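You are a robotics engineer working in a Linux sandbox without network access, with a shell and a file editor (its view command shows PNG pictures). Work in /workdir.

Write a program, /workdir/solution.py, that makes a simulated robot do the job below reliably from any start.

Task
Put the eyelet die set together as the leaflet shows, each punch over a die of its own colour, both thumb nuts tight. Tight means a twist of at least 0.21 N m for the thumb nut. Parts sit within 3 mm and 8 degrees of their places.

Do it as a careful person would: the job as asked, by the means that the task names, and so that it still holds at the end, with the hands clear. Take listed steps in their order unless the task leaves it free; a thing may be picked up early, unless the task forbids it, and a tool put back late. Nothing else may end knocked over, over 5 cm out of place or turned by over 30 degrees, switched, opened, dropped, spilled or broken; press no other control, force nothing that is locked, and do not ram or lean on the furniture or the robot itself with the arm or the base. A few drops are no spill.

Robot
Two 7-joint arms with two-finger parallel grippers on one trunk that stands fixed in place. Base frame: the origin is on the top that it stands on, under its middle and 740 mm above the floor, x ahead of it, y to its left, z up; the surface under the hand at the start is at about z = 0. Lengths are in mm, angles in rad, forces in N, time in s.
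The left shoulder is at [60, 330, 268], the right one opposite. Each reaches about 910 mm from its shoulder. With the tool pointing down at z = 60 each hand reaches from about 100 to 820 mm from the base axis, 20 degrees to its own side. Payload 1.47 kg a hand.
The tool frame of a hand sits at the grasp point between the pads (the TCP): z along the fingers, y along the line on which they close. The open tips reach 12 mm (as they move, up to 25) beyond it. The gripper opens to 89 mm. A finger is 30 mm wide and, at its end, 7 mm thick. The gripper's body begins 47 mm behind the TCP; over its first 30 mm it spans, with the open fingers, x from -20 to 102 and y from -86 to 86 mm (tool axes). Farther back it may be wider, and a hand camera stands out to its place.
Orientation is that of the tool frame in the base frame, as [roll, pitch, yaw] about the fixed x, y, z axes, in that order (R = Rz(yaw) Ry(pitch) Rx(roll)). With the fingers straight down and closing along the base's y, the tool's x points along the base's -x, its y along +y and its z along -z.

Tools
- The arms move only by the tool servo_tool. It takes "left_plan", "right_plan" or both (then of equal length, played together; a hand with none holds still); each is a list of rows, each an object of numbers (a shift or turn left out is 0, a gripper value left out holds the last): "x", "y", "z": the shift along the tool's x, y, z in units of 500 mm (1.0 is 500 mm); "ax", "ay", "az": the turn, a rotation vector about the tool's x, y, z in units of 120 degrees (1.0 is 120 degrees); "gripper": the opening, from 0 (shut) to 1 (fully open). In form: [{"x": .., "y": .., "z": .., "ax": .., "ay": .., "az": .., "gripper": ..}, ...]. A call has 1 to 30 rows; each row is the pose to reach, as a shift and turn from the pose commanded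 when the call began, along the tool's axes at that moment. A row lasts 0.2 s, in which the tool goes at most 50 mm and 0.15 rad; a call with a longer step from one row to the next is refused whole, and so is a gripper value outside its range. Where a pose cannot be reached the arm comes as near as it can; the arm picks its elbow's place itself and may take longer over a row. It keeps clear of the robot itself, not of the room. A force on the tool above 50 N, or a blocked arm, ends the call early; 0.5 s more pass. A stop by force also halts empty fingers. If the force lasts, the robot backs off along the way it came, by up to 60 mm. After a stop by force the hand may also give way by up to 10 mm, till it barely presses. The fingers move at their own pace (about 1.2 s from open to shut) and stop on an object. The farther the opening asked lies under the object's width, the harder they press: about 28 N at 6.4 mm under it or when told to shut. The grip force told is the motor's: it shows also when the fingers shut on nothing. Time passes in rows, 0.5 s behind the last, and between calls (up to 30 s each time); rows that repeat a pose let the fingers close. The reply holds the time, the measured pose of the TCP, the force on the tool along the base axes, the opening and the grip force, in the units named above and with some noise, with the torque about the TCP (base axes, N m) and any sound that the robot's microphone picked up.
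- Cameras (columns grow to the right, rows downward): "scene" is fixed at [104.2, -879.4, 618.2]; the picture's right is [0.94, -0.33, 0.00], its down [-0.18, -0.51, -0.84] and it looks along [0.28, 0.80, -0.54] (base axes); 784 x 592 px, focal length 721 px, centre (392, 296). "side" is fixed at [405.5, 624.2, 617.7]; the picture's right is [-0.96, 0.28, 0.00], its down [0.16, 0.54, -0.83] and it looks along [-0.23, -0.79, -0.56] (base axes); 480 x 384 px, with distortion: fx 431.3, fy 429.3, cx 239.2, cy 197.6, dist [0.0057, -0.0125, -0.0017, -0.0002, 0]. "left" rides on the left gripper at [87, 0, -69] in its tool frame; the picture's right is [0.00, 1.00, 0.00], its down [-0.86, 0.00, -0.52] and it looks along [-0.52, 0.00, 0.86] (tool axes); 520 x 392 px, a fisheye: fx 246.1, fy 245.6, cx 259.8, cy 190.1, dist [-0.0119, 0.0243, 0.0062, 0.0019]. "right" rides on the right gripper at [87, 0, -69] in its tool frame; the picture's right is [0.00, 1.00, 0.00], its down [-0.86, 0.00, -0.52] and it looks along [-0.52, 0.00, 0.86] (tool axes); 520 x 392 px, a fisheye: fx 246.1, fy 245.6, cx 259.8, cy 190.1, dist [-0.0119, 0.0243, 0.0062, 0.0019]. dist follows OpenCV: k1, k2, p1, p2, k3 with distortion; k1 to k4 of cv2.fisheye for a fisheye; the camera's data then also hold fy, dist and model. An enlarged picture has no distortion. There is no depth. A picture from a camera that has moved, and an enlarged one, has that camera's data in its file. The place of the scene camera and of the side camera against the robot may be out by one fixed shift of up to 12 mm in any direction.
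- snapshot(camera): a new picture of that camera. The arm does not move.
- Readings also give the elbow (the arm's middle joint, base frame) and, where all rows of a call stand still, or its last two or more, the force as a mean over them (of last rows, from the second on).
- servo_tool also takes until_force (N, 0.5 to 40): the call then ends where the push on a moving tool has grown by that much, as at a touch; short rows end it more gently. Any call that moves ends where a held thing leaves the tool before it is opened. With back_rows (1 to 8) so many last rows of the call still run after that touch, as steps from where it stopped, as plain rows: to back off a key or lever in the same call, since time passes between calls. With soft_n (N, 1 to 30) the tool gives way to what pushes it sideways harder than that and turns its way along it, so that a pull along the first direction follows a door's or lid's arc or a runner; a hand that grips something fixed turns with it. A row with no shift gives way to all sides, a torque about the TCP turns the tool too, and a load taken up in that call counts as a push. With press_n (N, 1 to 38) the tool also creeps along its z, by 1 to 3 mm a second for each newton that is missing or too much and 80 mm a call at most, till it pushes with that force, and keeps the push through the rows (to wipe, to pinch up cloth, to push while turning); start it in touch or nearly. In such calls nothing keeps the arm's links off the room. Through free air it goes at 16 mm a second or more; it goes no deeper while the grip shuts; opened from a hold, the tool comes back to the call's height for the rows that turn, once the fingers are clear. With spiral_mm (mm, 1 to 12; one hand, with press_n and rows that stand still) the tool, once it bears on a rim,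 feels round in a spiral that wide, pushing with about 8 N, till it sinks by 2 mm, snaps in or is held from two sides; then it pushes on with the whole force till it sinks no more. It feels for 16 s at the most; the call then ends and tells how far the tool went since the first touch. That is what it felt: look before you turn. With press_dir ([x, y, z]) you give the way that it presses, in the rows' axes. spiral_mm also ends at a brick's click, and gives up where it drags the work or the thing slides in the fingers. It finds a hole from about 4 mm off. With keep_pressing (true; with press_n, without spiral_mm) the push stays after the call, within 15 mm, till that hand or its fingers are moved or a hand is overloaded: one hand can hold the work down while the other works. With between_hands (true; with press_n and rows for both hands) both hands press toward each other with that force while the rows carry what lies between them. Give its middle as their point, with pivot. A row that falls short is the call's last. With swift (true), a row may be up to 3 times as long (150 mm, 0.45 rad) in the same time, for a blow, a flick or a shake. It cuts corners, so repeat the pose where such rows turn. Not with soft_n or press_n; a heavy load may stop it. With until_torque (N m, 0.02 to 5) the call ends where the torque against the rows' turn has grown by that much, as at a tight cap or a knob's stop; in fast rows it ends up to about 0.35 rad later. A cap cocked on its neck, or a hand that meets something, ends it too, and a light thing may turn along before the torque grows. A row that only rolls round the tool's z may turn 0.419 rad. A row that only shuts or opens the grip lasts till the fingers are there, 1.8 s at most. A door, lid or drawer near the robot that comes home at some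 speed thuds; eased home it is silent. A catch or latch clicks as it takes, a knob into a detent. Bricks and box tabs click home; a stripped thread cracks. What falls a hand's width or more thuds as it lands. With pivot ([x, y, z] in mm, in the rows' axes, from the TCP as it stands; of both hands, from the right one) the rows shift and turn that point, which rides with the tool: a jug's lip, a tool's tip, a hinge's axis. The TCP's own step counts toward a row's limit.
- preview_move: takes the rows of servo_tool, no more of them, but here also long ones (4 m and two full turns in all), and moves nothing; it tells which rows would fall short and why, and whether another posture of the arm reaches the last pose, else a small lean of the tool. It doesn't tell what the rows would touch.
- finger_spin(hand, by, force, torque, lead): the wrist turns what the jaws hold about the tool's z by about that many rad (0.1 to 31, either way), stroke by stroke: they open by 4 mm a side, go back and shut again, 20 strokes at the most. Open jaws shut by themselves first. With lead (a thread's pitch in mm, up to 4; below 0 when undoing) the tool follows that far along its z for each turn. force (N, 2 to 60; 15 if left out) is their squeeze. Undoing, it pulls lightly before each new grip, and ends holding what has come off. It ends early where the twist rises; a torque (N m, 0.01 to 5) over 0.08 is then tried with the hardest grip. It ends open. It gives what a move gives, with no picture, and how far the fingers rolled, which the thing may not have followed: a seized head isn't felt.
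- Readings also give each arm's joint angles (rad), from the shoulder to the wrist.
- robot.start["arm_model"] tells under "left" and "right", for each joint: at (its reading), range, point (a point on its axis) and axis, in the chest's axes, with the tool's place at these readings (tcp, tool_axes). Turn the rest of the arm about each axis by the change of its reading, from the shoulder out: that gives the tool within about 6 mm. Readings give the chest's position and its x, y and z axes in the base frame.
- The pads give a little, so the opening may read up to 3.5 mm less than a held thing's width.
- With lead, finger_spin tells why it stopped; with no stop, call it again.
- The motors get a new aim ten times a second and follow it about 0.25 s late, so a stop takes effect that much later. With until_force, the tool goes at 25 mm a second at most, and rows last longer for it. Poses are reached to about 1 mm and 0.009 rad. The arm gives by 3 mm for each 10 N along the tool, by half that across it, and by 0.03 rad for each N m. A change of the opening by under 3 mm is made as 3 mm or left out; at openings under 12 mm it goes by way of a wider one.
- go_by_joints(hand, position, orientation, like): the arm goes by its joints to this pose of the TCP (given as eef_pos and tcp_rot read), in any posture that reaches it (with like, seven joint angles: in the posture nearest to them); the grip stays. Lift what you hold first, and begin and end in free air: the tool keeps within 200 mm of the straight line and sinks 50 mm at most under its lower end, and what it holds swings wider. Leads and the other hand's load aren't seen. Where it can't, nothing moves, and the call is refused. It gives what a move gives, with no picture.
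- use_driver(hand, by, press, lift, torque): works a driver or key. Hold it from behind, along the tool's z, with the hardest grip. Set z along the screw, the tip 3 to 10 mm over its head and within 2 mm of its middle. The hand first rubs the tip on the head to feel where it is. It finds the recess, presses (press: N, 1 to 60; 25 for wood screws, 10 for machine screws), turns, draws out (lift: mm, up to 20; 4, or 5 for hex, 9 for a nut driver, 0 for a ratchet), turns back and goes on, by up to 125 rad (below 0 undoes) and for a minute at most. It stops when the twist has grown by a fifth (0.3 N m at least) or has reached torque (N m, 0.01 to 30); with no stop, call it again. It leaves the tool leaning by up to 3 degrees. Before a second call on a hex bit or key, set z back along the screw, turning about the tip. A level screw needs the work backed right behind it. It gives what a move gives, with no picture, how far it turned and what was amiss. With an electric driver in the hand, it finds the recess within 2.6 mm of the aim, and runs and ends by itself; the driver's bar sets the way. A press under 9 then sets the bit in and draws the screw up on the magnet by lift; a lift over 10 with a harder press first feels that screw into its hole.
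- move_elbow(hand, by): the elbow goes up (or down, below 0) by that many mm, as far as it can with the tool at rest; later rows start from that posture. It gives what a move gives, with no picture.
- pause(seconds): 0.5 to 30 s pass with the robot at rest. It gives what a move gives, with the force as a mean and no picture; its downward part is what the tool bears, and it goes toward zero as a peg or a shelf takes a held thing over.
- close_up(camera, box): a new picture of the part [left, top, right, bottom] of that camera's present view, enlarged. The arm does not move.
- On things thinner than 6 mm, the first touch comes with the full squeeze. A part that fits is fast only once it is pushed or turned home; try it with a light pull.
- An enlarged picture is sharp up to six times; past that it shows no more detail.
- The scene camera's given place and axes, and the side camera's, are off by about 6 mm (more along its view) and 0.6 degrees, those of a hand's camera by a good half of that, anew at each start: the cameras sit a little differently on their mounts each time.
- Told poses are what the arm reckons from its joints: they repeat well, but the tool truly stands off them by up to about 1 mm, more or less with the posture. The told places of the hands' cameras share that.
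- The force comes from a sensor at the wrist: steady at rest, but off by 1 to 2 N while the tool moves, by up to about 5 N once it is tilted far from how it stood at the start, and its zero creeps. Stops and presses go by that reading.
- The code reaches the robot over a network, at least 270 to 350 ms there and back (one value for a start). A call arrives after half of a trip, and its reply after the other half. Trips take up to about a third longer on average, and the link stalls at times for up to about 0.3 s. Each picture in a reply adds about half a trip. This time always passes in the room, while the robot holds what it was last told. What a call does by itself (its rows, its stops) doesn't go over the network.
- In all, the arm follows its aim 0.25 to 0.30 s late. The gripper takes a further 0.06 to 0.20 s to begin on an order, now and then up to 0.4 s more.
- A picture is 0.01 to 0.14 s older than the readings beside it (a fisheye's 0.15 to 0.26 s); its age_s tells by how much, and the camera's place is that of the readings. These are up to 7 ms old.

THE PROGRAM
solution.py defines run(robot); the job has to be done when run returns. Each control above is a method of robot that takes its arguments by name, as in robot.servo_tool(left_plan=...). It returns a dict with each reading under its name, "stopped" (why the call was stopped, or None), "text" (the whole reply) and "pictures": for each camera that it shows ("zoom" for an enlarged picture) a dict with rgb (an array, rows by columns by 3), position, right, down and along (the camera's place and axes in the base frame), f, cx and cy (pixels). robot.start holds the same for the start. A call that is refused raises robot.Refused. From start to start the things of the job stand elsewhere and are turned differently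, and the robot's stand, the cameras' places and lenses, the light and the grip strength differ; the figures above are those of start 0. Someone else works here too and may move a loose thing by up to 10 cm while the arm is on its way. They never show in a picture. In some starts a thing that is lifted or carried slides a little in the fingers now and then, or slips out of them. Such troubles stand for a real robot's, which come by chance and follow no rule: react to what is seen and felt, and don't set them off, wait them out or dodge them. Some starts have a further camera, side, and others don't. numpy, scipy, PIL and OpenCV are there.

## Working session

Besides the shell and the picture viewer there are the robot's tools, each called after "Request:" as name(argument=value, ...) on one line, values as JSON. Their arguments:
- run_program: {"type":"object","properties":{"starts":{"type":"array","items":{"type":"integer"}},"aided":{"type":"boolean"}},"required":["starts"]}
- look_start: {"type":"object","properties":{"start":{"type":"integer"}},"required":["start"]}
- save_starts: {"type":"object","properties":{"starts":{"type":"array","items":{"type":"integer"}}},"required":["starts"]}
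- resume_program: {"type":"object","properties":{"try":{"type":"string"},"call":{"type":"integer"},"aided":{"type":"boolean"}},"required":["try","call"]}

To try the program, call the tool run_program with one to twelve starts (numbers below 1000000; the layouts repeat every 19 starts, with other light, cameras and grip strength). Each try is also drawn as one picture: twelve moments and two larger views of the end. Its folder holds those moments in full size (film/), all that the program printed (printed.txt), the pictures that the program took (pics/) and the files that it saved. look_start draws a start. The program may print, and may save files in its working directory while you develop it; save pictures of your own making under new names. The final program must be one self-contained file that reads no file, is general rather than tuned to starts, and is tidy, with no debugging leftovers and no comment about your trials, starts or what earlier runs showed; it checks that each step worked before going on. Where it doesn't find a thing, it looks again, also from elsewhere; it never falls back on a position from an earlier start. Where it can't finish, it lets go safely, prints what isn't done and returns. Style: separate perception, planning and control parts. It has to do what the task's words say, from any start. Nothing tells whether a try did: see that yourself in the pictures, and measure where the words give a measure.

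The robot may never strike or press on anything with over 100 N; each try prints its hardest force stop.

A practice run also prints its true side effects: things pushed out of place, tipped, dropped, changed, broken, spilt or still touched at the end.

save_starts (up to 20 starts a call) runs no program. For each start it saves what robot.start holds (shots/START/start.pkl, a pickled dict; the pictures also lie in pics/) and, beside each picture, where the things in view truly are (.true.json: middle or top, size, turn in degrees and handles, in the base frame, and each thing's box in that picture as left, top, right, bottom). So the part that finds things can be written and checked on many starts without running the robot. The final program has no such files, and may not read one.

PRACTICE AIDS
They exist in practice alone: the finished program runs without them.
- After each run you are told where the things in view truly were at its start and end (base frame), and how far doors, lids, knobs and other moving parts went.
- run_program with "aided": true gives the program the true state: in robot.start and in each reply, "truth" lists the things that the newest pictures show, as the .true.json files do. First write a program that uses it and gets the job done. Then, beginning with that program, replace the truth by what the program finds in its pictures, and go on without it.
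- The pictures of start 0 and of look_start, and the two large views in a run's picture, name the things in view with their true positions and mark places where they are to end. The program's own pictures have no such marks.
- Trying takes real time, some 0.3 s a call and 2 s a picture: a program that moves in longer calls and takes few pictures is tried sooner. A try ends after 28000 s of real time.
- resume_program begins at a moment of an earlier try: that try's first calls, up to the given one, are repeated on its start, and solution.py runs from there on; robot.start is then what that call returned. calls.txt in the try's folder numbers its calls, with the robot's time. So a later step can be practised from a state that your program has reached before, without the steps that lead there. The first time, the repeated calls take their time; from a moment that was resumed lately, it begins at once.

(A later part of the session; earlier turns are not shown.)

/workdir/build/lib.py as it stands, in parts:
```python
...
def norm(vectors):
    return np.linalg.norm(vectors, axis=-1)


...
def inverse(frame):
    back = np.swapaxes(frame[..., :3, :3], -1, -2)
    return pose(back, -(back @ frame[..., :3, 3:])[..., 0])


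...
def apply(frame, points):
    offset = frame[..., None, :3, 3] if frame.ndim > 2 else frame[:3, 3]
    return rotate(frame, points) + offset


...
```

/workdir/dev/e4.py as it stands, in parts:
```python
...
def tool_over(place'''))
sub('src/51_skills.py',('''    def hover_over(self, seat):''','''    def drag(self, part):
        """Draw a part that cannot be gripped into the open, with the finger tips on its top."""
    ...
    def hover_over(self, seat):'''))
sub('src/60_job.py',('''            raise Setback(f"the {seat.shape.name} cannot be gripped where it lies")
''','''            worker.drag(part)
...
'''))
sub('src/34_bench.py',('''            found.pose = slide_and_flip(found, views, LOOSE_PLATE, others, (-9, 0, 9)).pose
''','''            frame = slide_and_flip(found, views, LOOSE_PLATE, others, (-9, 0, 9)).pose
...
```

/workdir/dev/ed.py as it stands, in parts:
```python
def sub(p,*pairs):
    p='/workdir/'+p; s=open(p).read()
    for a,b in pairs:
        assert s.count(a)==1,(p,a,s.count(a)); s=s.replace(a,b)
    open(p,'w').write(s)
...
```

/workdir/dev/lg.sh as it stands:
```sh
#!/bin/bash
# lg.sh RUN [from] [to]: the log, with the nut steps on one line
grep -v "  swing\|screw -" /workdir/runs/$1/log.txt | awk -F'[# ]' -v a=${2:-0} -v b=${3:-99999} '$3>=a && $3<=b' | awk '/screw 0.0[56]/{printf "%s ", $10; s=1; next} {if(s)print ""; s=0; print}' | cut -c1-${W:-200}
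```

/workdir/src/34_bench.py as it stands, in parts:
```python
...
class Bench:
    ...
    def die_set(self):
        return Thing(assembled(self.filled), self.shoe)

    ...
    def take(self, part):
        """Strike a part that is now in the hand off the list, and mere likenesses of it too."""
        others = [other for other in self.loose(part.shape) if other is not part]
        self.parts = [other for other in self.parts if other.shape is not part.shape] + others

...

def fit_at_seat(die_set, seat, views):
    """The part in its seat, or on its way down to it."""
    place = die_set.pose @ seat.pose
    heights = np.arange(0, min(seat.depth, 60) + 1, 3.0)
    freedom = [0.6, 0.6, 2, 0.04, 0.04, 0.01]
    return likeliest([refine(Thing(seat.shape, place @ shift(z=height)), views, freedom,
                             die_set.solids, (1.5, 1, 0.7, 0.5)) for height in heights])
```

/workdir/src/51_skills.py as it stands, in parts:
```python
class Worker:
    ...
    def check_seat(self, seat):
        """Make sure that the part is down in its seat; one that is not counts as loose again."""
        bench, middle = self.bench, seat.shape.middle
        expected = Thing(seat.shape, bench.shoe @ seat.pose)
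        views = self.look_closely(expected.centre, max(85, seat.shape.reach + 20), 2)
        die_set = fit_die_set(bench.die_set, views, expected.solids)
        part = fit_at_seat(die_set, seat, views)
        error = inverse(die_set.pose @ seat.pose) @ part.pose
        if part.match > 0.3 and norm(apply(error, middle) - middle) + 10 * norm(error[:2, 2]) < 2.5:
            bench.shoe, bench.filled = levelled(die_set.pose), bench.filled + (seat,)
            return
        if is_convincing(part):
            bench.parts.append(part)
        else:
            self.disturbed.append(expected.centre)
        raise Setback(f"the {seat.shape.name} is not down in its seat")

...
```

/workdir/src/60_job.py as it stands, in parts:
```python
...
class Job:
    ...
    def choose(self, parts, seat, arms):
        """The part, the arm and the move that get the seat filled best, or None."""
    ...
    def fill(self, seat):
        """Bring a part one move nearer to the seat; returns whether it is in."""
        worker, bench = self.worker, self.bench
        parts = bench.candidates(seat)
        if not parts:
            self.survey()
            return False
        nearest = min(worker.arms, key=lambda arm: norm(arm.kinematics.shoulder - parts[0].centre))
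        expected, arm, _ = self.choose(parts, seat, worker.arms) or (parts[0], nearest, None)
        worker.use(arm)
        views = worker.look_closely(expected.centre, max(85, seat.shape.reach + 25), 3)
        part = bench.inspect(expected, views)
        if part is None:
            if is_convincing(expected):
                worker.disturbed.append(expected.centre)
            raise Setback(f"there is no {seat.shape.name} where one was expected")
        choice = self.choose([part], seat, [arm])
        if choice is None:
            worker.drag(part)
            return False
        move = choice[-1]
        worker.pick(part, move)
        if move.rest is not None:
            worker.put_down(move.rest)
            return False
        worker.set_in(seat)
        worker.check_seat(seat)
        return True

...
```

Request:
run_program(starts=[4,9,1,16], aided=true)

```text
start 4: the program ran to its end; ended at 1850 s after 937 calls; force stops 0; side effects: none; picture: runs/033_start4/film.png
truly, at the start (base frame, mm): die shoe middle [321.0, -100.0, 60.0], turned -90.0 degrees; eyelet die middle [500.0, 9.0, 13.0], turned -159.0 degrees; eyelet punch middle [192.0, 255.0, 7.0], turned 28.0 degrees; eyelet die middle [189.0, 86.0, 13.0], turned -23.0 degrees; eyelet punch middle [257.0, 23.0, 12.0], turned 21.0 degrees; hook die middle [231.0, -90.0, 11.0], turned 38.0 degrees; hook punch middle [419.0, 55.0, 31.0], turned 118.0 degrees; hook die middle [450.0, -13.0, 11.0], turned 29.0 degrees; hook punch middle [67.0, 71.0, 22.0], turned -141.0 degrees; die spring middle [447.0, -61.0, 22.0], turned -125.0 degrees; nylon collar middle [167.0, -161.0, 5.0], turned 18.0 degrees; die spring middle [138.0, 53.0, 22.0], turned 97.0 degrees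; nylon collar middle [509.0, 234.0, 5.0], turned 122.0 degrees; punch holder middle [268.0, -301.0, 28.0], turned 171.0 degrees; striker plate middle [256.0, -374.0, 25.0], turned 171.0 degrees; edge fence middle [246.0, -436.0, 29.0], turned 171.0 degrees
truly, at the end (base frame, mm): die shoe middle [321.0, -100.0, 60.0], turned -90.0 degrees; eyelet die middle [318.0, -87.0, 23.0], turned 162.0 degrees; eyelet punch middle [317.0, -61.0, 68.0], turned 72.0 degrees; eyelet die middle [318.0, -61.0, 23.0], turned -43.0 degrees; eyelet punch middle [318.0, -87.0, 68.0], turned -105.0 degrees; hook die middle [318.0, -139.0, 21.0], turned 146.0 degrees; hook punch middle [317.0, -113.0, 68.0], turned 11.0 degrees; hook die middle [318.0, -114.0, 21.0], turned -18.0 degrees; hook punch middle [317.0, -139.0, 68.0], turned 137.0 degrees; die spring middle [318.0, -25.0, 42.0], turned -110.0 degrees; nylon collar middle [318.0, -176.0, 103.0], turned 16.0 degrees; die spring middle [317.0, -175.0, 42.0], turned 67.0 degrees; nylon collar middle [319.0, -26.0, 103.0], turned 42.0 degrees; punch holder middle [318.0, -100.0, 71.0], turned -90.0 degrees; striker plate middle [318.0, -100.0, 94.0], turned -90.0 degrees; edge fence middle [353.0, -100.0, 28.0], turned -91.0 degrees
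filled 17 tight 2 t 1849.5 calls 937 cpu 303 real 2265

start 9: the program ran to its end; ended at 1620 s after 817 calls; force stops 0; side effects: none; picture: runs/033_start9/film.png
truly, at the start (base frame, mm): die shoe middle [280.0, -172.0, 60.0], turned 180.0 degrees; eyelet die middle [449.0, -106.0, 13.0], turned -120.0 degrees; eyelet punch middle [203.0, 179.0, 7.0], turned 84.0 degrees; eyelet die middle [557.0, 165.0, 13.0], turned -111.0 degrees; eyelet punch middle [473.0, 40.0, 7.0], turned -9.0 degrees; hook die middle [459.0, -20.0, 11.0], turned 76.0 degrees; hook punch middle [162.0, 246.0, 22.0], turned -135.0 degrees; hook die middle [201.0, 84.0, 11.0], turned 146.0 degrees; hook punch middle [433.0, -186.0, 22.0], turned -2.0 degrees; die spring middle [273.0, -31.0, 22.0], turned -73.0 degrees; nylon collar middle [491.0, 186.0, 5.0], turned -10.0 degrees; die spring middle [378.0, 183.0, 31.0], turned 73.0 degrees; nylon collar middle [337.0, -15.0, 5.0], turned 135.0 degrees; punch holder middle [347.0, -290.0, 28.0], turned 166.0 degrees; striker plate middle [330.0, -362.0, 25.0], turned 166.0 degrees; edge fence middle [315.0, -422.0, 29.0], turned 166.0 degrees
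truly, at the end (base frame, mm): die shoe middle [281.0, -171.0, 60.0], turned 180.0 degrees; eyelet die middle [320.0, -170.0, 23.0], turned 114.0 degrees; eyelet punch middle [295.0, -168.0, 68.0], turned 15.0 degrees; eyelet die middle [293.0, -169.0, 23.0], turned 170.0 degrees; eyelet punch middle [320.0, -168.0, 68.0], turned 48.0 degrees; hook die middle [267.0, -169.0, 21.0], turned -3.0 degrees; hook punch middle [242.0, -168.0, 68.0], turned -129.0 degrees; hook die middle [242.0, -169.0, 21.0], turned -126.0 degrees; hook punch middle [268.0, -168.0, 68.0], turned -111.0 degrees; die spring middle [356.0, -169.0, 42.0], turned -88.0 degrees; nylon collar middle [206.0, -168.0, 103.0], turned 16.0 degrees; die spring middle [206.0, -168.0, 42.0], turned 30.0 degrees; nylon collar middle [356.0, -170.0, 103.0], turned 116.0 degrees; punch holder middle [281.0, -169.0, 71.0], turned 180.0 degrees; striker plate middle [281.0, -169.0, 94.0], turned 179.0 degrees; edge fence middle [281.0, -204.0, 28.0], turned 180.0 degrees
filled 17 tight 2 t 1620.2 calls 817 cpu 278 real 1947

start 1: the program ran to its end; ended at 1967 s after 906 calls; force stops 0; side effects: none; picture: runs/033_start1/film.png
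truly, at the start (base frame, mm): die shoe middle [310.0, -188.0, 60.0], turned -84.0 degrees; eyelet die middle [80.0, 25.0, 13.0], turned -100.0 degrees; eyelet punch middle [368.0, 31.0, 16.0], turned 175.0 degrees; eyelet die middle [105.0, -18.0, 13.0], turned 99.0 degrees; eyelet punch middle [346.0, 75.0, 16.0], turned -4.0 degrees; hook die middle [285.0, 81.0, 20.0], turned -12.0 degrees; hook punch middle [208.0, -237.0, 22.0], turned 142.0 degrees; hook die middle [111.0, -75.0, 11.0], turned -23.0 degrees; hook punch middle [173.0, 150.0, 22.0], turned -148.0 degrees; die spring middle [207.0, -95.0, 22.0], turned 24.0 degrees; nylon collar middle [338.0, 133.0, 11.0], turned 109.0 degrees; die spring middle [506.0, 38.0, 22.0], turned 163.0 degrees; nylon collar middle [442.0, -234.0, 5.0], turned 131.0 degrees; punch holder middle [344.0, -386.0, 28.0], turned 180.0 degrees; striker plate middle [344.0, -460.0, 25.0], turned 180.0 degrees; edge fence middle [343.0, -522.0, 29.0], turned 180.0 degrees
truly, at the end (base frame, mm): die shoe middle [311.0, -188.0, 60.0], turned -84.0 degrees; eyelet die middle [307.0, -175.0, 23.0], turned -164.0 degrees; eyelet punch middle [304.0, -149.0, 68.0], turned -135.0 degrees; eyelet die middle [304.0, -149.0, 23.0], turned 63.0 degrees; eyelet punch middle [307.0, -176.0, 68.0], turned -81.0 degrees; hook die middle [312.0, -227.0, 21.0], turned 84.0 degrees; hook punch middle [310.0, -202.0, 68.0], turned 59.0 degrees; hook die middle [310.0, -201.0, 21.0], turned -80.0 degrees; hook punch middle [313.0, -227.0, 68.0], turned -88.0 degrees; die spring middle [316.0, -262.0, 42.0], turned -36.0 degrees; nylon collar middle [316.0, -262.0, 103.0], turned 111.0 degrees; die spring middle [300.0, -114.0, 42.0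], turned 151.0 degrees; nylon collar middle [301.0, -114.0, 103.0], turned 162.0 degrees; punch holder middle [308.0, -188.0, 71.0], turned -84.0 degrees; striker plate middle [309.0, -188.0, 94.0], turned -84.0 degrees; edge fence middle [343.0, -184.0, 28.0], turned -84.0 degrees
[521 #235] Trying again: the edge fence is not down in its seat
[816 #365] Trying again: stopped in row 1 (right hand): the held thing left the tool; the commanded pose is now the measured one
[851 #372] Trying again: there is no eyelet punch where one was expected
[988 #422] Trying again: the fingers did not get a good hold of the eyelet punch
filled 17 tight 2 t 1967.2 calls 906 cpu 428 real 2283

start 16: the program ran to its end; ended at 2139 s after 990 calls; force stops 0; side effects: none; picture: runs/033_start16/film.png
truly, at the start (base frame, mm): die shoe middle [284.0, -184.0, 60.0], turned 179.0 degrees; eyelet die middle [318.0, -52.0, 13.0], turned -24.0 degrees; eyelet punch middle [155.0, 25.0, 7.0], turned -173.0 degrees; eyelet die middle [191.0, 205.0, 13.0], turned -117.0 degrees; eyelet punch middle [284.0, 68.0, 16.0], turned -18.0 degrees; hook die middle [162.0, 67.0, 11.0], turned 48.0 degrees; hook punch middle [148.0, 129.0, 22.0], turned -41.0 degrees; hook die middle [367.0, -75.0, 11.0], turned 161.0 degrees; hook punch middle [279.0, -54.0, 22.0], turned 169.0 degrees; die spring middle [524.0, 90.0, 22.0], turned -131.0 degrees; nylon collar middle [244.0, 184.0, 11.0], turned 87.0 degrees; die spring middle [455.0, -66.0, 22.0], turned -102.0 degrees; nylon collar middle [385.0, 1.0, 14.0], turned -76.0 degrees; punch holder middle [361.0, -299.0, 28.0], turned 174.0 degrees; striker plate middle [353.0, -372.0, 25.0], turned 174.0 degrees;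 edge fence middle [346.0, -434.0, 29.0], turned 174.0 degrees
truly, at the end (base frame, mm): die shoe middle [284.0, -184.0, 60.0], turned 179.0 degrees; eyelet die middle [322.0, -183.0, 23.0], turned 166.0 degrees; eyelet punch middle [296.0, -182.0, 68.0], turned 17.0 degrees; eyelet die middle [297.0, -182.0, 23.0], turned 85.0 degrees; eyelet punch middle [322.0, -182.0, 68.0], turned -58.0 degrees; hook die middle [270.0, -181.0, 21.0], turned -50.0 degrees; hook punch middle [245.0, -180.0, 68.0], turned 54.0 degrees; hook die middle [245.0, -181.0, 21.0], turned 89.0 degrees; hook punch middle [270.0, -181.0, 68.0], turned -141.0 degrees; die spring middle [209.0, -180.0, 42.0], turned -76.0 degrees; nylon collar middle [208.0, -180.0, 103.0], turned -167.0 degrees; die spring middle [359.0, -184.0, 42.0], turned -105.0 degrees; nylon collar middle [359.0, -184.0, 103.0], turned -95.0 degrees; punch holder middle [283.0, -182.0, 71.0], turned 178.0 degrees; striker plate middle [284.0, -182.0, 94.0], turned 178.0 degrees; edge fence middle [283.0, -217.0, 28.0], turned 179.0 degrees
[335 #153] Trying again: stopped in row 7 (left hand): the held thing left the tool; the commanded pose is now the measured one
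[1666 #746] Trying again: stopped in row 4 (right hand): the held thing left the tool; the commanded pose is now the measured one
filled 17 tight 2 t 2139.3 calls 990 cpu 526 real 2494
```

```bash
cd /workdir; for s in 4 9 1 16; do echo == $s; W=240 bash dev/lg.sh 033_start$s | grep -A200 "RUN DOWN -75" | grep -v "fit_die\|screw [1-9].* False\|stop:" | cut -c1-250; done
```

```text
== 4
[1315 #608 p226] RUN DOWN -75
[1341 #617 p227]   feel_height -0.06 
[1348 #621 p227]   feel_height 7.06 
[1441 #662 p227]   feel_height 0.76 
[1441 #662 p227] RUN DOWN 75
[1457 #670 p228]   feel_height 0.24 
[1464 #674 p228]   feel_height 6.56 
[1553 #712 p228]   screw 4.36 True j7 0.68 Mz -0.07 gap29.6 
[1560 #716 p228] RUN DOWN -75
[1576 #724 p229]   feel_height 0.74 
[1584 #728 p229]   feel_height 0.66 
[1590 #731 p229]   screw 3.56 True j7 -1.33 Mz -0.07 gap30.0 
[1596 #735 p229] TIGHTEN -75
-0.01 0.1 0.11 0.1 0.11 0.12 0.13 0.16 0.17 0.16 0.16 0.14 0.16 0.17 0.17 0.19 0.19 0.2 0.22 0.22 0.21 0.23 0.25 0.22 0.25 0.23 0.28 0.26 0.28 0.28 0.29 0.26 0.22 0.17 0.15 0.13 0.01 0.13 0.28 0.32 0.29 0.24 0.19 0.18 0.16 0.12 0.08 0.01 0.
[1695 #818 p230] TIGHTEN 75
0.29 0.23 0.21 0.15 0.13 0.09 0.04 -0.04 0.25 0.32 0.24 0.23 0.2 0.16 0.13 0.08 0.01 0.12 0.3 0.24 0.22 0.17 0.15 0.09 0.05 0.0 0.24 0.33 0.26 0.23 0.2 0.15 0.14 0.1 0.02 0.08 0.33 
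[1764 #873 p231] TIGHTEN -75
0.2 0.14 0.09 0.04 0.0 0.16 0.32 0.31 0.23 0.19 0.17 0.14 0.11 0.06 0.0 0.19 0.29 0.31 0.22 0.18 0.1 0.09 0.06 0.01 0.18 0.31 0.23 0.23 0.21 0.12 0.13 0.08 0.01 0.05 0.2 0.29 0.21 0.16 0.14 0.1 0.1 0.02 0.17 0.31 
== 9
[1215 #592 p220] RUN DOWN -75
[1237 #600 p221]   feel_height 0.14 
[1244 #604 p221]   feel_height 6.66 
[1326 #640 p221]   feel_height 1.26 
[1326 #640 p221] RUN DOWN 75
[1341 #648 p222]   feel_height 0.24 
[1348 #652 p222]   feel_height 6.66 
[1440 #690 p222]   screw 4.42 True j7 0.01 Mz -0.05 gap29.2 
[1446 #694 p222] RUN DOWN -75
[1464 #702 p223]   feel_height 1.14 
[1471 #706 p223]   feel_height 1.26 
[1490 #714 p223]   screw 4.06 True j7 -1.35 Mz -0.11 gap29.2 
[1495 #718 p223] TIGHTEN -75
0.08 0.03 0.08 0.14 0.13 0.13 0.13 0.12 0.12 0.17 0.16 0.16 0.15 0.2 0.18 0.18 0.2 0.19 0.2 0.12 0.11 0.07 0.11 0.2 0.2 0.21 0.21 0.23 0.25 0.26 0.26 0.21 0.26 0.28 0.3 0.24 0.26 0.31 0.3 
[1561 #775 p224] TIGHTEN 75
0.2 0.14 0.09 0.04 0.25 0.41 0.36 0.28 0.26 0.23 0.19 0.15 0.05 0.06 0.3 0.39 
[1593 #801 p225] TIGHTEN -75
0.15 0.33 0.32 0.32 
== 1
[1568 #695 p256] RUN DOWN -75
[1594 #704 p257]   feel_height -0.06 
[1601 #708 p257]   feel_height 6.66 
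[1693 #749 p257]   feel_height 0.96 
[1693 #749 p257] RUN DOWN 75
[1709 #757 p258]   feel_height -0.06 
[1716 #761 p258]   feel_height 6.16 
[1810 #799 p258]   screw 4.31 True j7 1.64 Mz 0.04 gap29.6 
[1818 #803 p258] RUN DOWN -75
[1833 #811 p259]   feel_height 0.74 
[1840 #815 p259]   feel_height 0.86 
[1848 #818 p259]   screw 4.06 True j7 0.07 Mz -0.07 gap30.0 
[1854 #822 p259] TIGHTEN -75
0.08 0.12 0.11 0.16 0.19 0.18 0.17 0.21 0.18 0.18 0.18 0.23 0.21 0.24 0.22 0.17 0.25 0.24 0.24 0.18 0.25 0.28 0.22 0.26 0.28 0.3 0.28 0.2 0.32 0.31 0.27 0.38 0.39 
[1912 #869 p260] TIGHTEN 75
0.22 0.15 0.04 0.18 0.42 0.33 0.3 0.34 
[1936 #887 p261] TIGHTEN -75
0.2 0.14 0.09 0.27 0.36 0.4 0.39 
== 16
[1748 #785 p300] RUN DOWN -75
[1773 #794 p301]   feel_height -0.06 
[1781 #798 p301]   feel_height 6.56 
[1866 #834 p301]   feel_height 0.96 
[1866 #834 p301] RUN DOWN 75
[1882 #842 p302]   feel_height 0.24 
[1889 #846 p302]   feel_height 6.26 
[1980 #884 p302]   screw 4.20 True j7 0.94 Mz -0.03 gap29.3 
[1987 #888 p302] RUN DOWN -75
[2003 #896 p303]   feel_height 0.84 
[2011 #900 p303]   feel_height 0.76 
[2028 #908 p303]   screw 3.56 True j7 -1.64 Mz -0.12 gap29.6 
[2034 #912 p303] TIGHTEN -75
0.1 0.11 0.09 0.11 0.13 0.13 0.15 0.16 0.12 0.17 0.14 0.13 0.1 0.14 0.18 0.17 0.21 0.2 0.12 0.11 0.22 0.23 0.22 0.25 0.22 0.25 0.24 0.21 0.29 0.3 0.29 
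[2088 #957 p304] TIGHTEN 75
0.27 0.4 0.34 0.28 
[2108 #971 p305] TIGHTEN -75
-0.02 0.21 0.27 0.26 0.32 0.32 0.31 
```

```bash
cd /workdir && W=200 bash dev/lg.sh 033_start1 215 262 | grep -v plan_move;  W=200 bash dev/lg.sh 033_start1 355 445 | grep -v "plan_move.*NONE"; cat runs/033_start16/printed.txt | tail -5; ls runs/033_start16
```

```text
[492 #219 p82]   fit_in_hand edge fence[ 341.5 -522.7   28.2] tilt0.2 m0.80 t0.65 e151 | d[-1.55  0.28 -0.78] tilt0 dyaw179.70 moved[-0.68  0.21 -0.28] rot0.2 
[501 #222 p83]   fit_in_hand edge fence[ 342.4 -184.5  141.5] tilt0.4 m0.75 t1.00 e245 | d[-0.58 -1.46 -0.46] tilt0 dyaw179.65 moved[ 0.23 -0.07 -0.32] rot0.1 
[501 #223 p84]   fit_die_set die shoe[ 310.  -188.5   60.1] tilt0.1 m0.66 t0.75 e399 | d[-0.01 -0.49  0.1 ] tilt0 dyaw0.25 moved[ 0.76 -0.45 -0.15] 
[508 #226 p85]   fit_in_hand edge fence[ 341.9 -185.4   47.3] tilt0.4 m0.79 t0.99 e253 | d[-0.11 -1.37 -0.67] tilt0 dyaw-179.61 moved[0.03 0.02 0.11] rot0.2 
[508 #227 p86]   fit_die_set die shoe[ 310.5 -188.7   60.3] tilt0.0 m0.63 t0.49 e211 | d[ 0.53 -0.73  0.27] tilt0 dyaw0.28 moved[ 0.49 -0.27  0.02] 
[513 #229 p86]   insert drop 3.0 at[0.31 0.37 3.01] F[ 0.   0.  -0.3] 
[521 #235 p88]   fit_die_set die shoe[ 310.5 -188.5   60.7] tilt0.1 m0.57 t0.84 e642 | d[ 0.48 -0.51  0.69] tilt0 dyaw0.54 moved[-0.11  0.23  0.44] 
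[521 #235 p88]   fit_at_seat edge fence[ 343.  -184.5   30.9] tilt0.7 m0.80 t1.00 e567 | d[ 0.02 -0.52  2.89] tilt0 dyaw-0.61 at[-0.32  0.27  2.47] 
[521 #235 p88] PRINT Trying again: the edge fence is not down in its seat
[521 #235 p88] FILL edge fence 0
[535 #242 p91]   inspect edge fence[ 342.6 -184.7   27.5] tilt0.2 m0.89 t1.00 e989 | d[-0.4  -0.68 -0.47] tilt0 dyaw-0.52 (4s)
[551 #248 p93]   fit_in_hand edge fence[ 342.1 -183.6   27.8] tilt0.3 m0.73 t0.98 e235 | d[ 0.07  0.37 -0.16] tilt0 dyaw-0.24 moved[ 0.04  0.13 -0.2 ] rot0.4 
[556 #251 p94]   fit_in_hand edge fence[ 342.9 -185.1  139.8] tilt0.5 m0.76 t0.99 e244 | d[-0.14  0.87 -1.22] tilt1 dyaw-0.24 moved[-0.27 -0.08  0.36] rot0.2 
[556 #252 p95]   fit_die_set die shoe[ 309.6 -188.3   60.6] tilt0.1 m0.57 t0.85 e318 | d[-0.39 -0.26  0.58] tilt0 dyaw0.11 moved[-0.6   0.12  0.33] 
[563 #255 p96]   fit_in_hand edge fence[ 341.9 -185.3   47.9] tilt0.2 m0.73 t0.98 e236 | d[-1.15 -0.28 -0.13] tilt0 dyaw0.15 moved[ 0.16  0.09 -0.49] rot0.0 
[563 #256 p97]   fit_die_set die shoe[ 309.7 -188.    60.9] tilt0.1 m0.59 t0.66 e226 | d[-0.26  0.01  0.93] tilt0 dyaw0.15 moved[0.17 0.25 0.68] 
[568 #258 p97]   insert drop 0.3 at[-0.6  -0.19  0.52] F[ 0.   0.1 -0.4] 
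[796 #360 p135]   inspect eyelet punch[368.2  29.5  16.3] tilt81.0 m0.52 t0.57 e80 | d[ 0.19 -1.54  0.32] tilt81 (2s)
[796 #360 p135]   plan_move right c22 lean-180 held[  0.   -38.    31.17] w12 g20 p2 way2 gap+14 REST[150.64 -15.36   3.88] tilt81 (4s)
[816 #365 p136]    stop: stopped in row 1 (right hand): the held thing left the tool; the commanded pose is now the [369.1  39.7  50.9] F [-0.5, 0.3, 1.5] M [-0.02, -0.08, -0.01] gap 0.0 []
[816 #365 p136] PRINT Trying again: stopped in row 1 (right hand): the held thing left the tool; the commanded pose is now the measured one
[818 #366 p136] FILL eyelet punch -39
[818 #366 p136]   plan_move right c26 lean-180 held[-10.   -38.    31.17] w12 g23 p2 way2 gap+14 REST[150.64 -15.36   3.88] tilt81 (4s)
[818 #366 p136]   plan_move left c27 lean-180 held[ 10.   -38.    31.17] w12 g23 p2 way2 gap+14 REST[150.64 -15.36   3.88] tilt81 (4s)
[818 #366 p136]   plan_move right c22 lean-180 held[  0.   -38.    31.17] w12 g20 p1 way2 gap+14 REST[150.64 -15.36   3.88] tilt81 (4s)
[818 #366 p136]   plan_move left c22 lean-180 held[ 0.   38.   31.17] w12 g20 p1 way2 gap+14 REST[150.64 -15.36   3.88] tilt81 (5s)
[851 #372 p139]   inspect None (3s)
[851 #372 p139] PRINT Trying again: there is no eyelet punch where one was expected
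[851 #372 p139] look_around [368.19  29.46  16.32]
[863 #380 p143] FILL eyelet punch -39
[863 #380 p143]   plan_move right c17 lean-60 held[-25.91   0.    39.  ] w18.0 g5 p1 way2 gap+14 
[863 #380 p143]   plan_move left c17 lean60 held[25.91  0.   39.  ] w18.0 g5 p2 way2 gap+14 
[892 #386 p146]   inspect eyelet punch[368.8  20.3  16.3] tilt81.0 m0.56 t0.58 e96 | d[0.79 0.27 0.32] tilt81 (2s)
[892 #386 p146]   plan_move right c18 lean-60 held[-25.91   0.    39.  ] w18.0 g5 p1 way2 gap+14 
[910 #392 p148]   fit_in_hand eyelet punch[368.2  17.9  16.2] tilt83.3 m0.80 t0.49 e36 | d[ 0.24 -2.14  0.17] tilt81 moved[-1.97  0.11  0.63] rot2.5 
[918 #395 p149]   fit_in_hand eyelet punch[ 303.5 -149.6  151.8] tilt1.2 m0.84 t0.50 e40 | d[ 0.5  -0.65 -3.2 ] tilt1 moved[-1.56 -0.03  0.91] rot0.9 
[918 #396 p150]   fit_die_set die shoe[ 310.4 -188.1   60.6] tilt0.0 m0.81 t0.00 e71 | d[ 0.38 -0.1   0.57] tilt0 dyaw0.11 moved[-0.   -0.14  0.32] 
[923 #399 p151]   fit_in_hand eyelet punch[ 304.1 -148.8  108.3] tilt0.4 m0.86 t0.50 e42 | d[ 0.06  0.2  -3.68] tilt3 moved[-0.32  0.01  0.35] rot0.1 
[923 #400 p152]   fit_die_set die shoe[ 310.2 -188.2   60.2] tilt0.1 m0.78 t0.00 e110 | d[ 0.23 -0.17  0.16] tilt0 dyaw0.17 moved[-0.18 -0.1  -0.09] 
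[929 #402 p152]   insert drop 18.0 at[ 0.49 -0.49 18.18] F[-0.8  0.2  0.2] 
[937 #408 p154]   fit_die_set die shoe[ 310.  -187.9   61. ] tilt0.3 m0.78 t0.27 e835 | d[0.   0.1  0.99] tilt0 dyaw0.22 moved[0.13 0.35 0.75] 
[937 #408 p154]   fit_at_seat eyelet punch[ 303.3 -149.6   67.9] tilt1.3 m0.86 t0.56 e61 | d[ 0.31  0.45 -0.14] tilt0 at[-0.32 -0.1  -0.91] 
[937 #408 p154] FILL eyelet punch -13
[937 #408 p154]   plan_move right c24 lean-180 held[  0.   -38.    31.17] w12 g20 p3 way2 gap+14 REST[150.64 -15.36   3.88] tilt81 (4s)
[937 #408 p154]   plan_move left c24 lean-180 held[  0.   -38.    31.17] w12 g20 p2 way2 gap+14 REST[150.64 -15.36   3.88] tilt81 (4s)
[960 #415 p157]   inspect eyelet punch[346.   74.9  16.3] tilt81.0 m0.65 t0.54 e125 | d[-0.02 -0.12  0.32] tilt81 (3s)
[960 #415 p157]   plan_move right c23 lean-180 held[  0.   -38.    31.17] w12 g20 p2 way2 gap+14 REST[150.64 -15.36   3.88] tilt81 (4s)
[988 #422 p158] PRINT Trying again: the fingers did not get a good hold of the eyelet punch
[988 #422 p158] look_around [345.98  74.88  16.32]
[998 #431 p162] FILL eyelet punch -13
[998 #431 p162]   plan_move right c26 lean-180 held[10.   38.   31.17] w12 g23 p2 way2 gap+14 REST[150.64 -15.36   3.88] tilt81 (4s)
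[998 #431 p162]   plan_move left c26 lean-180 held[  5.   -38.    31.17] w12 g22 p2 way2 gap+14 REST[150.64 -15.36   3.88] tilt81 (4s)
[1033 #437 p165]   inspect eyelet punch[343.3  75.   16.3] tilt81.0 m0.55 t0.54 e81 | d[ 0.27 -0.97  0.32] tilt81 (2s)
[1033 #437 p165]   plan_move right c27 lean-180 held[-5.   38.   31.17] w12 g22 p4 way2 gap+14 REST[150.64 -15.36   3.88] tilt81 (4s)
[1054 #443 p167]   fit_in_hand eyelet punch[343.8  75.7  15.6] tilt81.0 m0.65 t0.59 e32 | d[ 0.85 -0.28 -0.45] tilt81 moved[ 0.01  0.02 -0.06] rot0.4 
[1058 #445 p168]   fit_in_hand eyelet punch[343.3  75.1 139.4] tilt80.9 m0.63 t0.60 e30 | d[ 0.32 -0.93 -0.61] tilt81 moved[-0.08  0.1   0.48] rot0.3 
[335 #153] Trying again: stopped in row 7 (left hand): the held thing left the tool; the commanded pose is now the measured one
[1666 #746] Trying again: stopped in row 4 (right hand): the held thing left the tool; the commanded pose is now the measured one
filled 17 tight 2 t 2139.3 calls 990 cpu 526 real 2494
calls.txt
film
film.png
log.txt
pics
printed.txt
rec.pkl
solution.py
```

View /workdir/runs/033_start16/film.png

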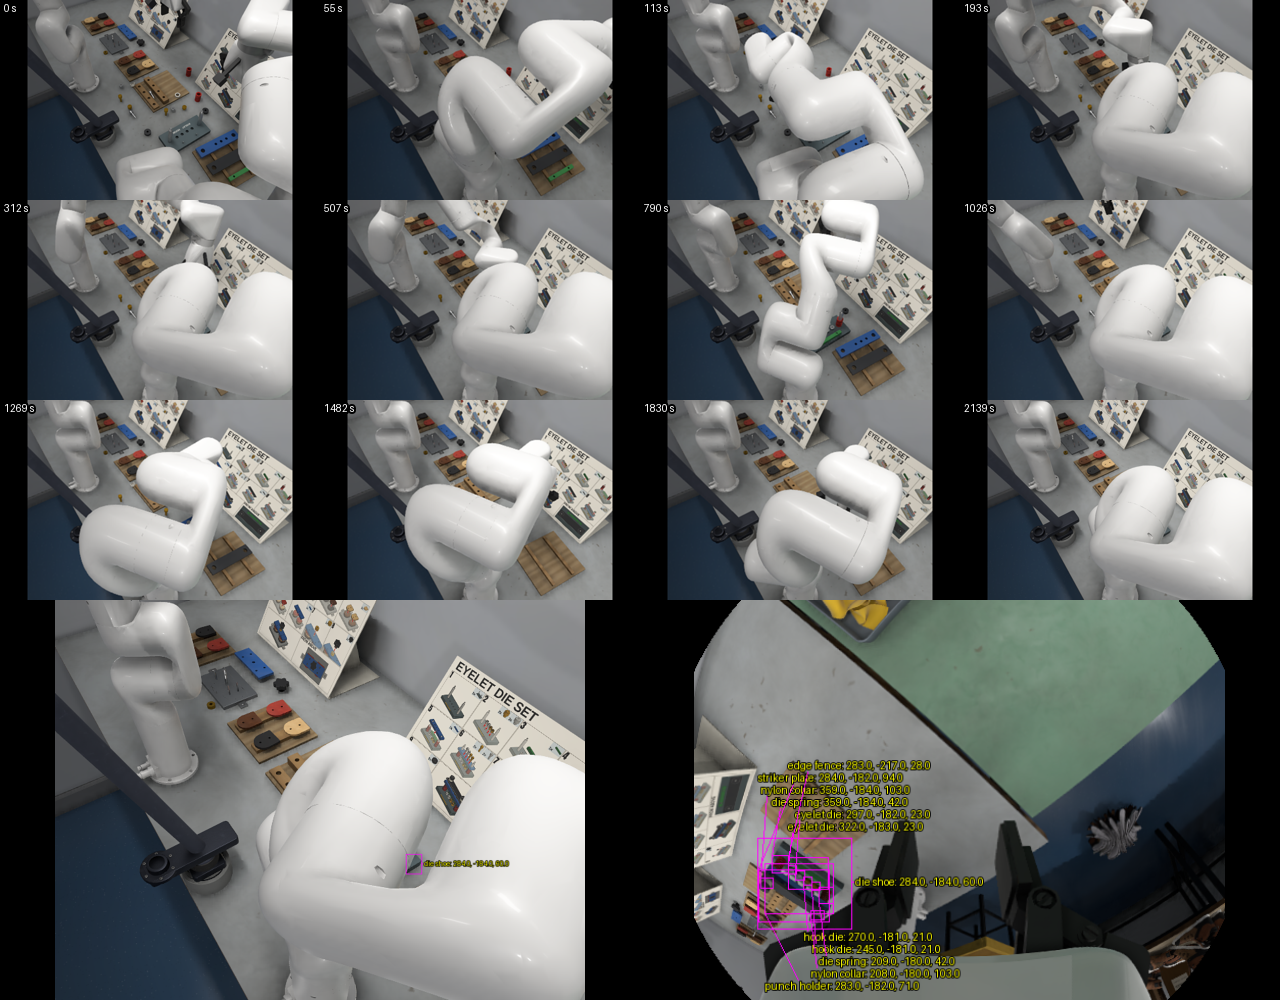

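```bash
cd /workdir && W=200 bash dev/lg.sh 033_start16 140 200 | grep -v "plan_move.*NONE" | cut -c1-190;  W=190 bash dev/lg.sh 033_start16 735 785 | grep -v "plan_move.*NONE"; for s in 4 9 1 16; do grep -c REST runs/033_start$s/log.txt; grep "insert drop" runs/033_start$s/log.txt | awk '{printf "%s ", $6}'; grep -c "stop:.*force" runs/033_start$s/log.txt; done
```

```text
[305 #140 p55]   fit_die_set die shoe[ 283.9 -184.2   60.2] tilt0.0 m0.61 t0.88 e592 | d[-0.09 -0.22  0.16] tilt0 dyaw-0.24 moved[-0.37  0.45 -0.09] 
[305 #140 p55]   fit_at_seat eyelet die[ 297.4 -181.6   23. ] tilt0.1 m0.76 t0.60 e105 | d[0.41 0.39 0.03] tilt0 at[-0.43 -0.4   0.11] 
[305 #140 p55] FILL hook die 13
[305 #140 p55]   plan_move right c11 lean-0 held[-7.    0.   32.99] w20.0 g1 p1 way2 gap+14 
[305 #140 p55]   plan_move left c11 lean-0 held[-3.5   0.   35.99] w20.0 g2 p2 way2 gap+14 
[305 #140 p55]   plan_move right c11 lean-0 held[-7.    0.   32.99] w20.0 g1 p1 way2 gap+14 
[305 #140 p55]   plan_move left c9 lean-0 held[-3.5   0.   35.99] w20.0 g2 p0 way2 gap+14 
[317 #146 p58]   inspect hook die[366.8 -74.2  12. ] tilt0.0 m0.66 t0.98 e224 | d[-0.24  0.75  1.  ] tilt0 (2s)
[317 #146 p58]   plan_move left c9 lean-0 held[-3.5   0.   35.99] w20.0 g2 p0 way2 gap+14 
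[332 #152 p60]   fit_in_hand hook die[367.6 -74.3  11.3] tilt0.2 m0.75 t0.99 e83 | d[0.59 0.71 0.3 ] tilt0 moved[-1.06  0.05  0.  ] rot0.0 
[335 #153 p60]    stop: stopped in row 7 (left hand): the held thing left the tool; the commanded pose is now the  [363.5 -74.2 110.3] F [0.2, 0.2, -0.3] M [-0.03, 0.03, -0.01] gap 0.0 []
[335 #153 p60] PRINT Trying again: stopped in row 7 (left hand): the held thing left the tool; the commanded pose is now the measured one
[338 #155 p60] look_around [363.6 -74.2 110.3]
[348 #163 p64] FILL hook die 13
[348 #163 p64]   plan_move right c11 lean-0 held[-7.    0.   32.99] w20.0 g1 p1 way2 gap+14 
[348 #163 p64]   plan_move left c11 lean-0 held[-3.5   0.   35.99] w20.0 g2 p2 way2 gap+14 
[376 #169 p67]   inspect hook die[161.9  67.6  12. ] tilt0.0 m0.64 t1.00 e218 | d[-0.07  0.56  1.  ] tilt0 (2s)
[376 #169 p67]   plan_move left c10 lean-0 held[-3.5   0.   35.99] w20.0 g2 p1 way2 gap+14 
[392 #175 p69]   fit_in_hand hook die[161.9  67.5  11.6] tilt0.3 m0.70 t0.96 e76 | d[-0.11  0.5   0.63] tilt0 moved[-0.11  0.02  0.2 ] rot0.4 
[400 #178 p70]   fit_in_hand hook die[ 272.8 -182.8  144. ] tilt0.1 m0.72 t0.99 e83 | d[ 0.85 -0.79  1.04] tilt0 moved[-0.17  0.07  0.09] rot0.2 
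[400 #179 p71]   fit_die_set die shoe[ 283.9 -185.2   60.2] tilt0.1 m0.57 t0.89 e291 | d[-0.1  -1.22  0.17] tilt0 dyaw-0.42 moved[-0.4  -0.98 -0.08] 
[409 #182 p72]   fit_in_hand hook die[ 271.5 -182.7   40. ] tilt0.3 m0.73 t1.00 e86 | d[ 1.46  0.35 -0.03] tilt0 moved[-0.18 -0.04  0.15] rot0.5 
[409 #183 p73]   fit_die_set die shoe[ 284.  -184.1   60.1] tilt0.1 m0.57 t0.78 e153 | d[-0.04 -0.08  0.09] tilt0 dyaw-0.31 moved[ 0.08  1.28 -0.16] 
[414 #185 p73]   insert drop 0.3 at[-0.51  0.09  1.71] F[ 2.1 -1.5  0.6] 
[424 #191 p75]   fit_die_set die shoe[ 283.7 -184.3   59.9] tilt0.1 m0.66 t0.87 e708 | d[-0.29 -0.29 -0.12] tilt0 dyaw-0.30 moved[-0.21 -0.31 -0.37] 
[424 #191 p75]   fit_at_seat hook die[ 270.5 -181.4   21.4] tilt0.1 m0.62 t1.00 e115 | d[ 0.55 -0.36  0.38] tilt0 at[ 0.28 -0.18 -0.24] 
[424 #191 p75] FILL hook die 39
[424 #191 p75]   plan_move right c8 lean90 held[16.    0.   19.99] w20.0 g6 p1 way2 gap+14 REST[370. -64.  10.] tilt90 (4s)
[424 #191 p75]   plan_move left c9 lean90 held[16.    0.   21.69] w20.0 g6 p2 way2 gap+14 REST[370. -64.  10.] tilt90 (4s)
[460 #197 p78]   inspect hook die[365.7 -89.3  10. ] tilt90.0 m0.61 t1.00 e172 | d[-0.26 -1.32 -0.  ] tilt90 (3s)
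[460 #197 p78]   plan_move left c8 lean90 held[16.    0.   21.69] w20.0 g6 p1 way2 gap+14 REST[370. -64.  10.] tilt90 (4s)
[1646 #738 p283]   inspect thumb nut[159.4 -88.4   7.5] tilt0.0 m0.73 t1.00 e257 
[1646 #738 p283]   plan_move right c6 lean-0 held[-3.5  0.  27.2] w29.5 g3 p1 way2 gap+14 
[1660 #744 p285]   fit_in_hand thumb nut[158.7 -88.8   7.5] tilt0.5 m0.66 t1.00 e74 moved[-0.36 -0.17  0.01] rot0.3 
[1666 #746 p285]    stop: stopped in row 4 (right hand): the held thing left the tool; the commanded pose is now the [ 175.  -106.7  161.4] F [-0.2, -0.3, 0.4] M [0.03, -0.04, -0.01] gap 0.0
[1666 #746 p285] PRINT Trying again: stopped in row 4 (right hand): the held thing left the tool; the commanded pose is now the measured one
[1667 #747 p285] look_around [ 175.  -106.7  161.4]
[1677 #755 p289] FILL thumb nut 75
[1677 #755 p289]   plan_move right c6 lean-0 held[-7.   0.  27.2] w29.5 g3 p2 way2 gap+14 
[1677 #755 p289]   plan_move left c12 lean-0 held[ 0.   0.  27.2] w29.5 g2 p2 way2 gap+14 
[1698 #761 p292]   inspect thumb nut[167.5 -97.1   7.5] tilt0.0 m0.75 t1.00 e254 (2s)
[1698 #761 p292]   plan_move right c6 lean-0 held[ 0.   0.  27.2] w29.5 g2 p2 way2 gap+14 
[1713 #767 p294]   fit_in_hand thumb nut[167.9 -96.7   7.6] tilt0.5 m0.57 t1.00 e58 moved[-0.14 -0.13  0.  ] rot0.4 
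[1719 #770 p295]   fit_in_hand thumb nut[ 209.7 -180.7  139.3] tilt0.1 m0.63 t1.00 e68 moved[ 0.04 -0.04 -0.02] rot0.1 
[1719 #771 p296]   fit_die_set die shoe[ 283.7 -184.7   64.2] tilt0.0 m0.66 t0.61 e316 | d[-0.28 -0.71 -0.26] tilt0 dyaw-0.41 moved[-0.11 -0.31 -0.51] 
[1723 #774 p297]   fit_in_hand thumb nut[ 208.8 -179.9  136. ] tilt0.2 m0.58 t1.00 e61 moved[ 0.02 -0.05  0.  ] rot0.2 
[1723 #775 p298]   fit_die_set die shoe[ 284.1 -184.4   64.2] tilt0.1 m0.63 t0.46 e255 | d[ 0.11 -0.39 -0.29] tilt0 dyaw-0.47 moved[ 0.5   0.37 -0.54] 
[1729 #777 p298]    stop: stopped in row 5 (right hand): the force on the tool changed by as much as was asked; the  [ 208.4 -180.2  142.3] F [-0.4, -0.1, 0.3] M [0.03, 0.0, 0.0] gap 30.0 []
[1729 #777 p298]   insert drop -2 at[0.28 0.24 1.34] F[-0.4 -0.1  0.3] 
[1748 #785 p300]   fit_die_set die shoe[ 283.2 -184.3   64.5] tilt0.3 m0.77 t0.50 e776 | d[-0.8  -0.34  0.02] tilt0 dyaw-0.63 moved[-1.07 -0.29 -0.23] (2s)
[1748 #785 p300]   fit_at_seat thumb nut[ 208.4 -180.   121.3] tilt0.3 m0.75 t1.00 e179 at[-0.07  0.53 -0.52] 
[1748 #785 p300] RUN DOWN -75
3
2.0 2.0 0.3 4.0 0.3 16.0 16.0 0.3 13.0 22.0 18.0 13.0 0.3 0.3 0.3 -2 -2 9
0
2.0 2.0 0.3 0.3 0.3 16.0 16.0 0.3 8.0 18.0 4.0 13.0 0.3 0.3 0.3 -2 -2 9
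15
4.0 5.5 0.3 2.0 3.0 0.3 16.0 16.0 0.3 18.0 18.0 13.0 18.0 0.3 0.3 0.3 -2 -2 11
9
2.0 4.0 0.3 0.3 0.3 16.0 16.0 0.3 22.0 22.0 4.0 18.0 0.3 0.3 6.0 -2 -2 9
```

```bash
cd /workdir/dev && cat > e5.py <<'E'
from ed import *
sub('src/34_bench.py',('''def fit_at_seat(''','''def off_seat(part, seat, shoe):
    """About how many mm the part is from lying in the seat."""
    error, middle = inverse(shoe @ seat.pose) @ part.pose, part.shape.middle
    return norm(apply(error, middle) - middle) + 10 * norm(error[:2, 2])


def fit_at_seat('''))
sub('src/51_skills.py',('''        bench, middle = self.bench, seat.shape.middle
''','''        bench = self.bench
'''),('''        error = inverse(die_set.pose @ seat.pose) @ part.pose
        if part.match > 0.3 and norm(apply(error, middle) - middle) + 10 * norm(error[:2, 2]) < 2.5:
''','''        if part.match > 0.3 and off_seat(part, seat, die_set.pose) < 2.5:
'''))
sub('src/60_job.py',('''        choice = self.choose([part], seat, [arm])
''','''        if off_seat(part, seat, bench.shoe) < 2:
            bench.take(part)
            bench.filled += (seat,)
            return True
        choice = self.choose([part], seat, [arm])
'''))
E
python3 e5.py; cd ..; python3 dev/build.py dev setbacks=25 limit=4000
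```

```text
2695 lines
```

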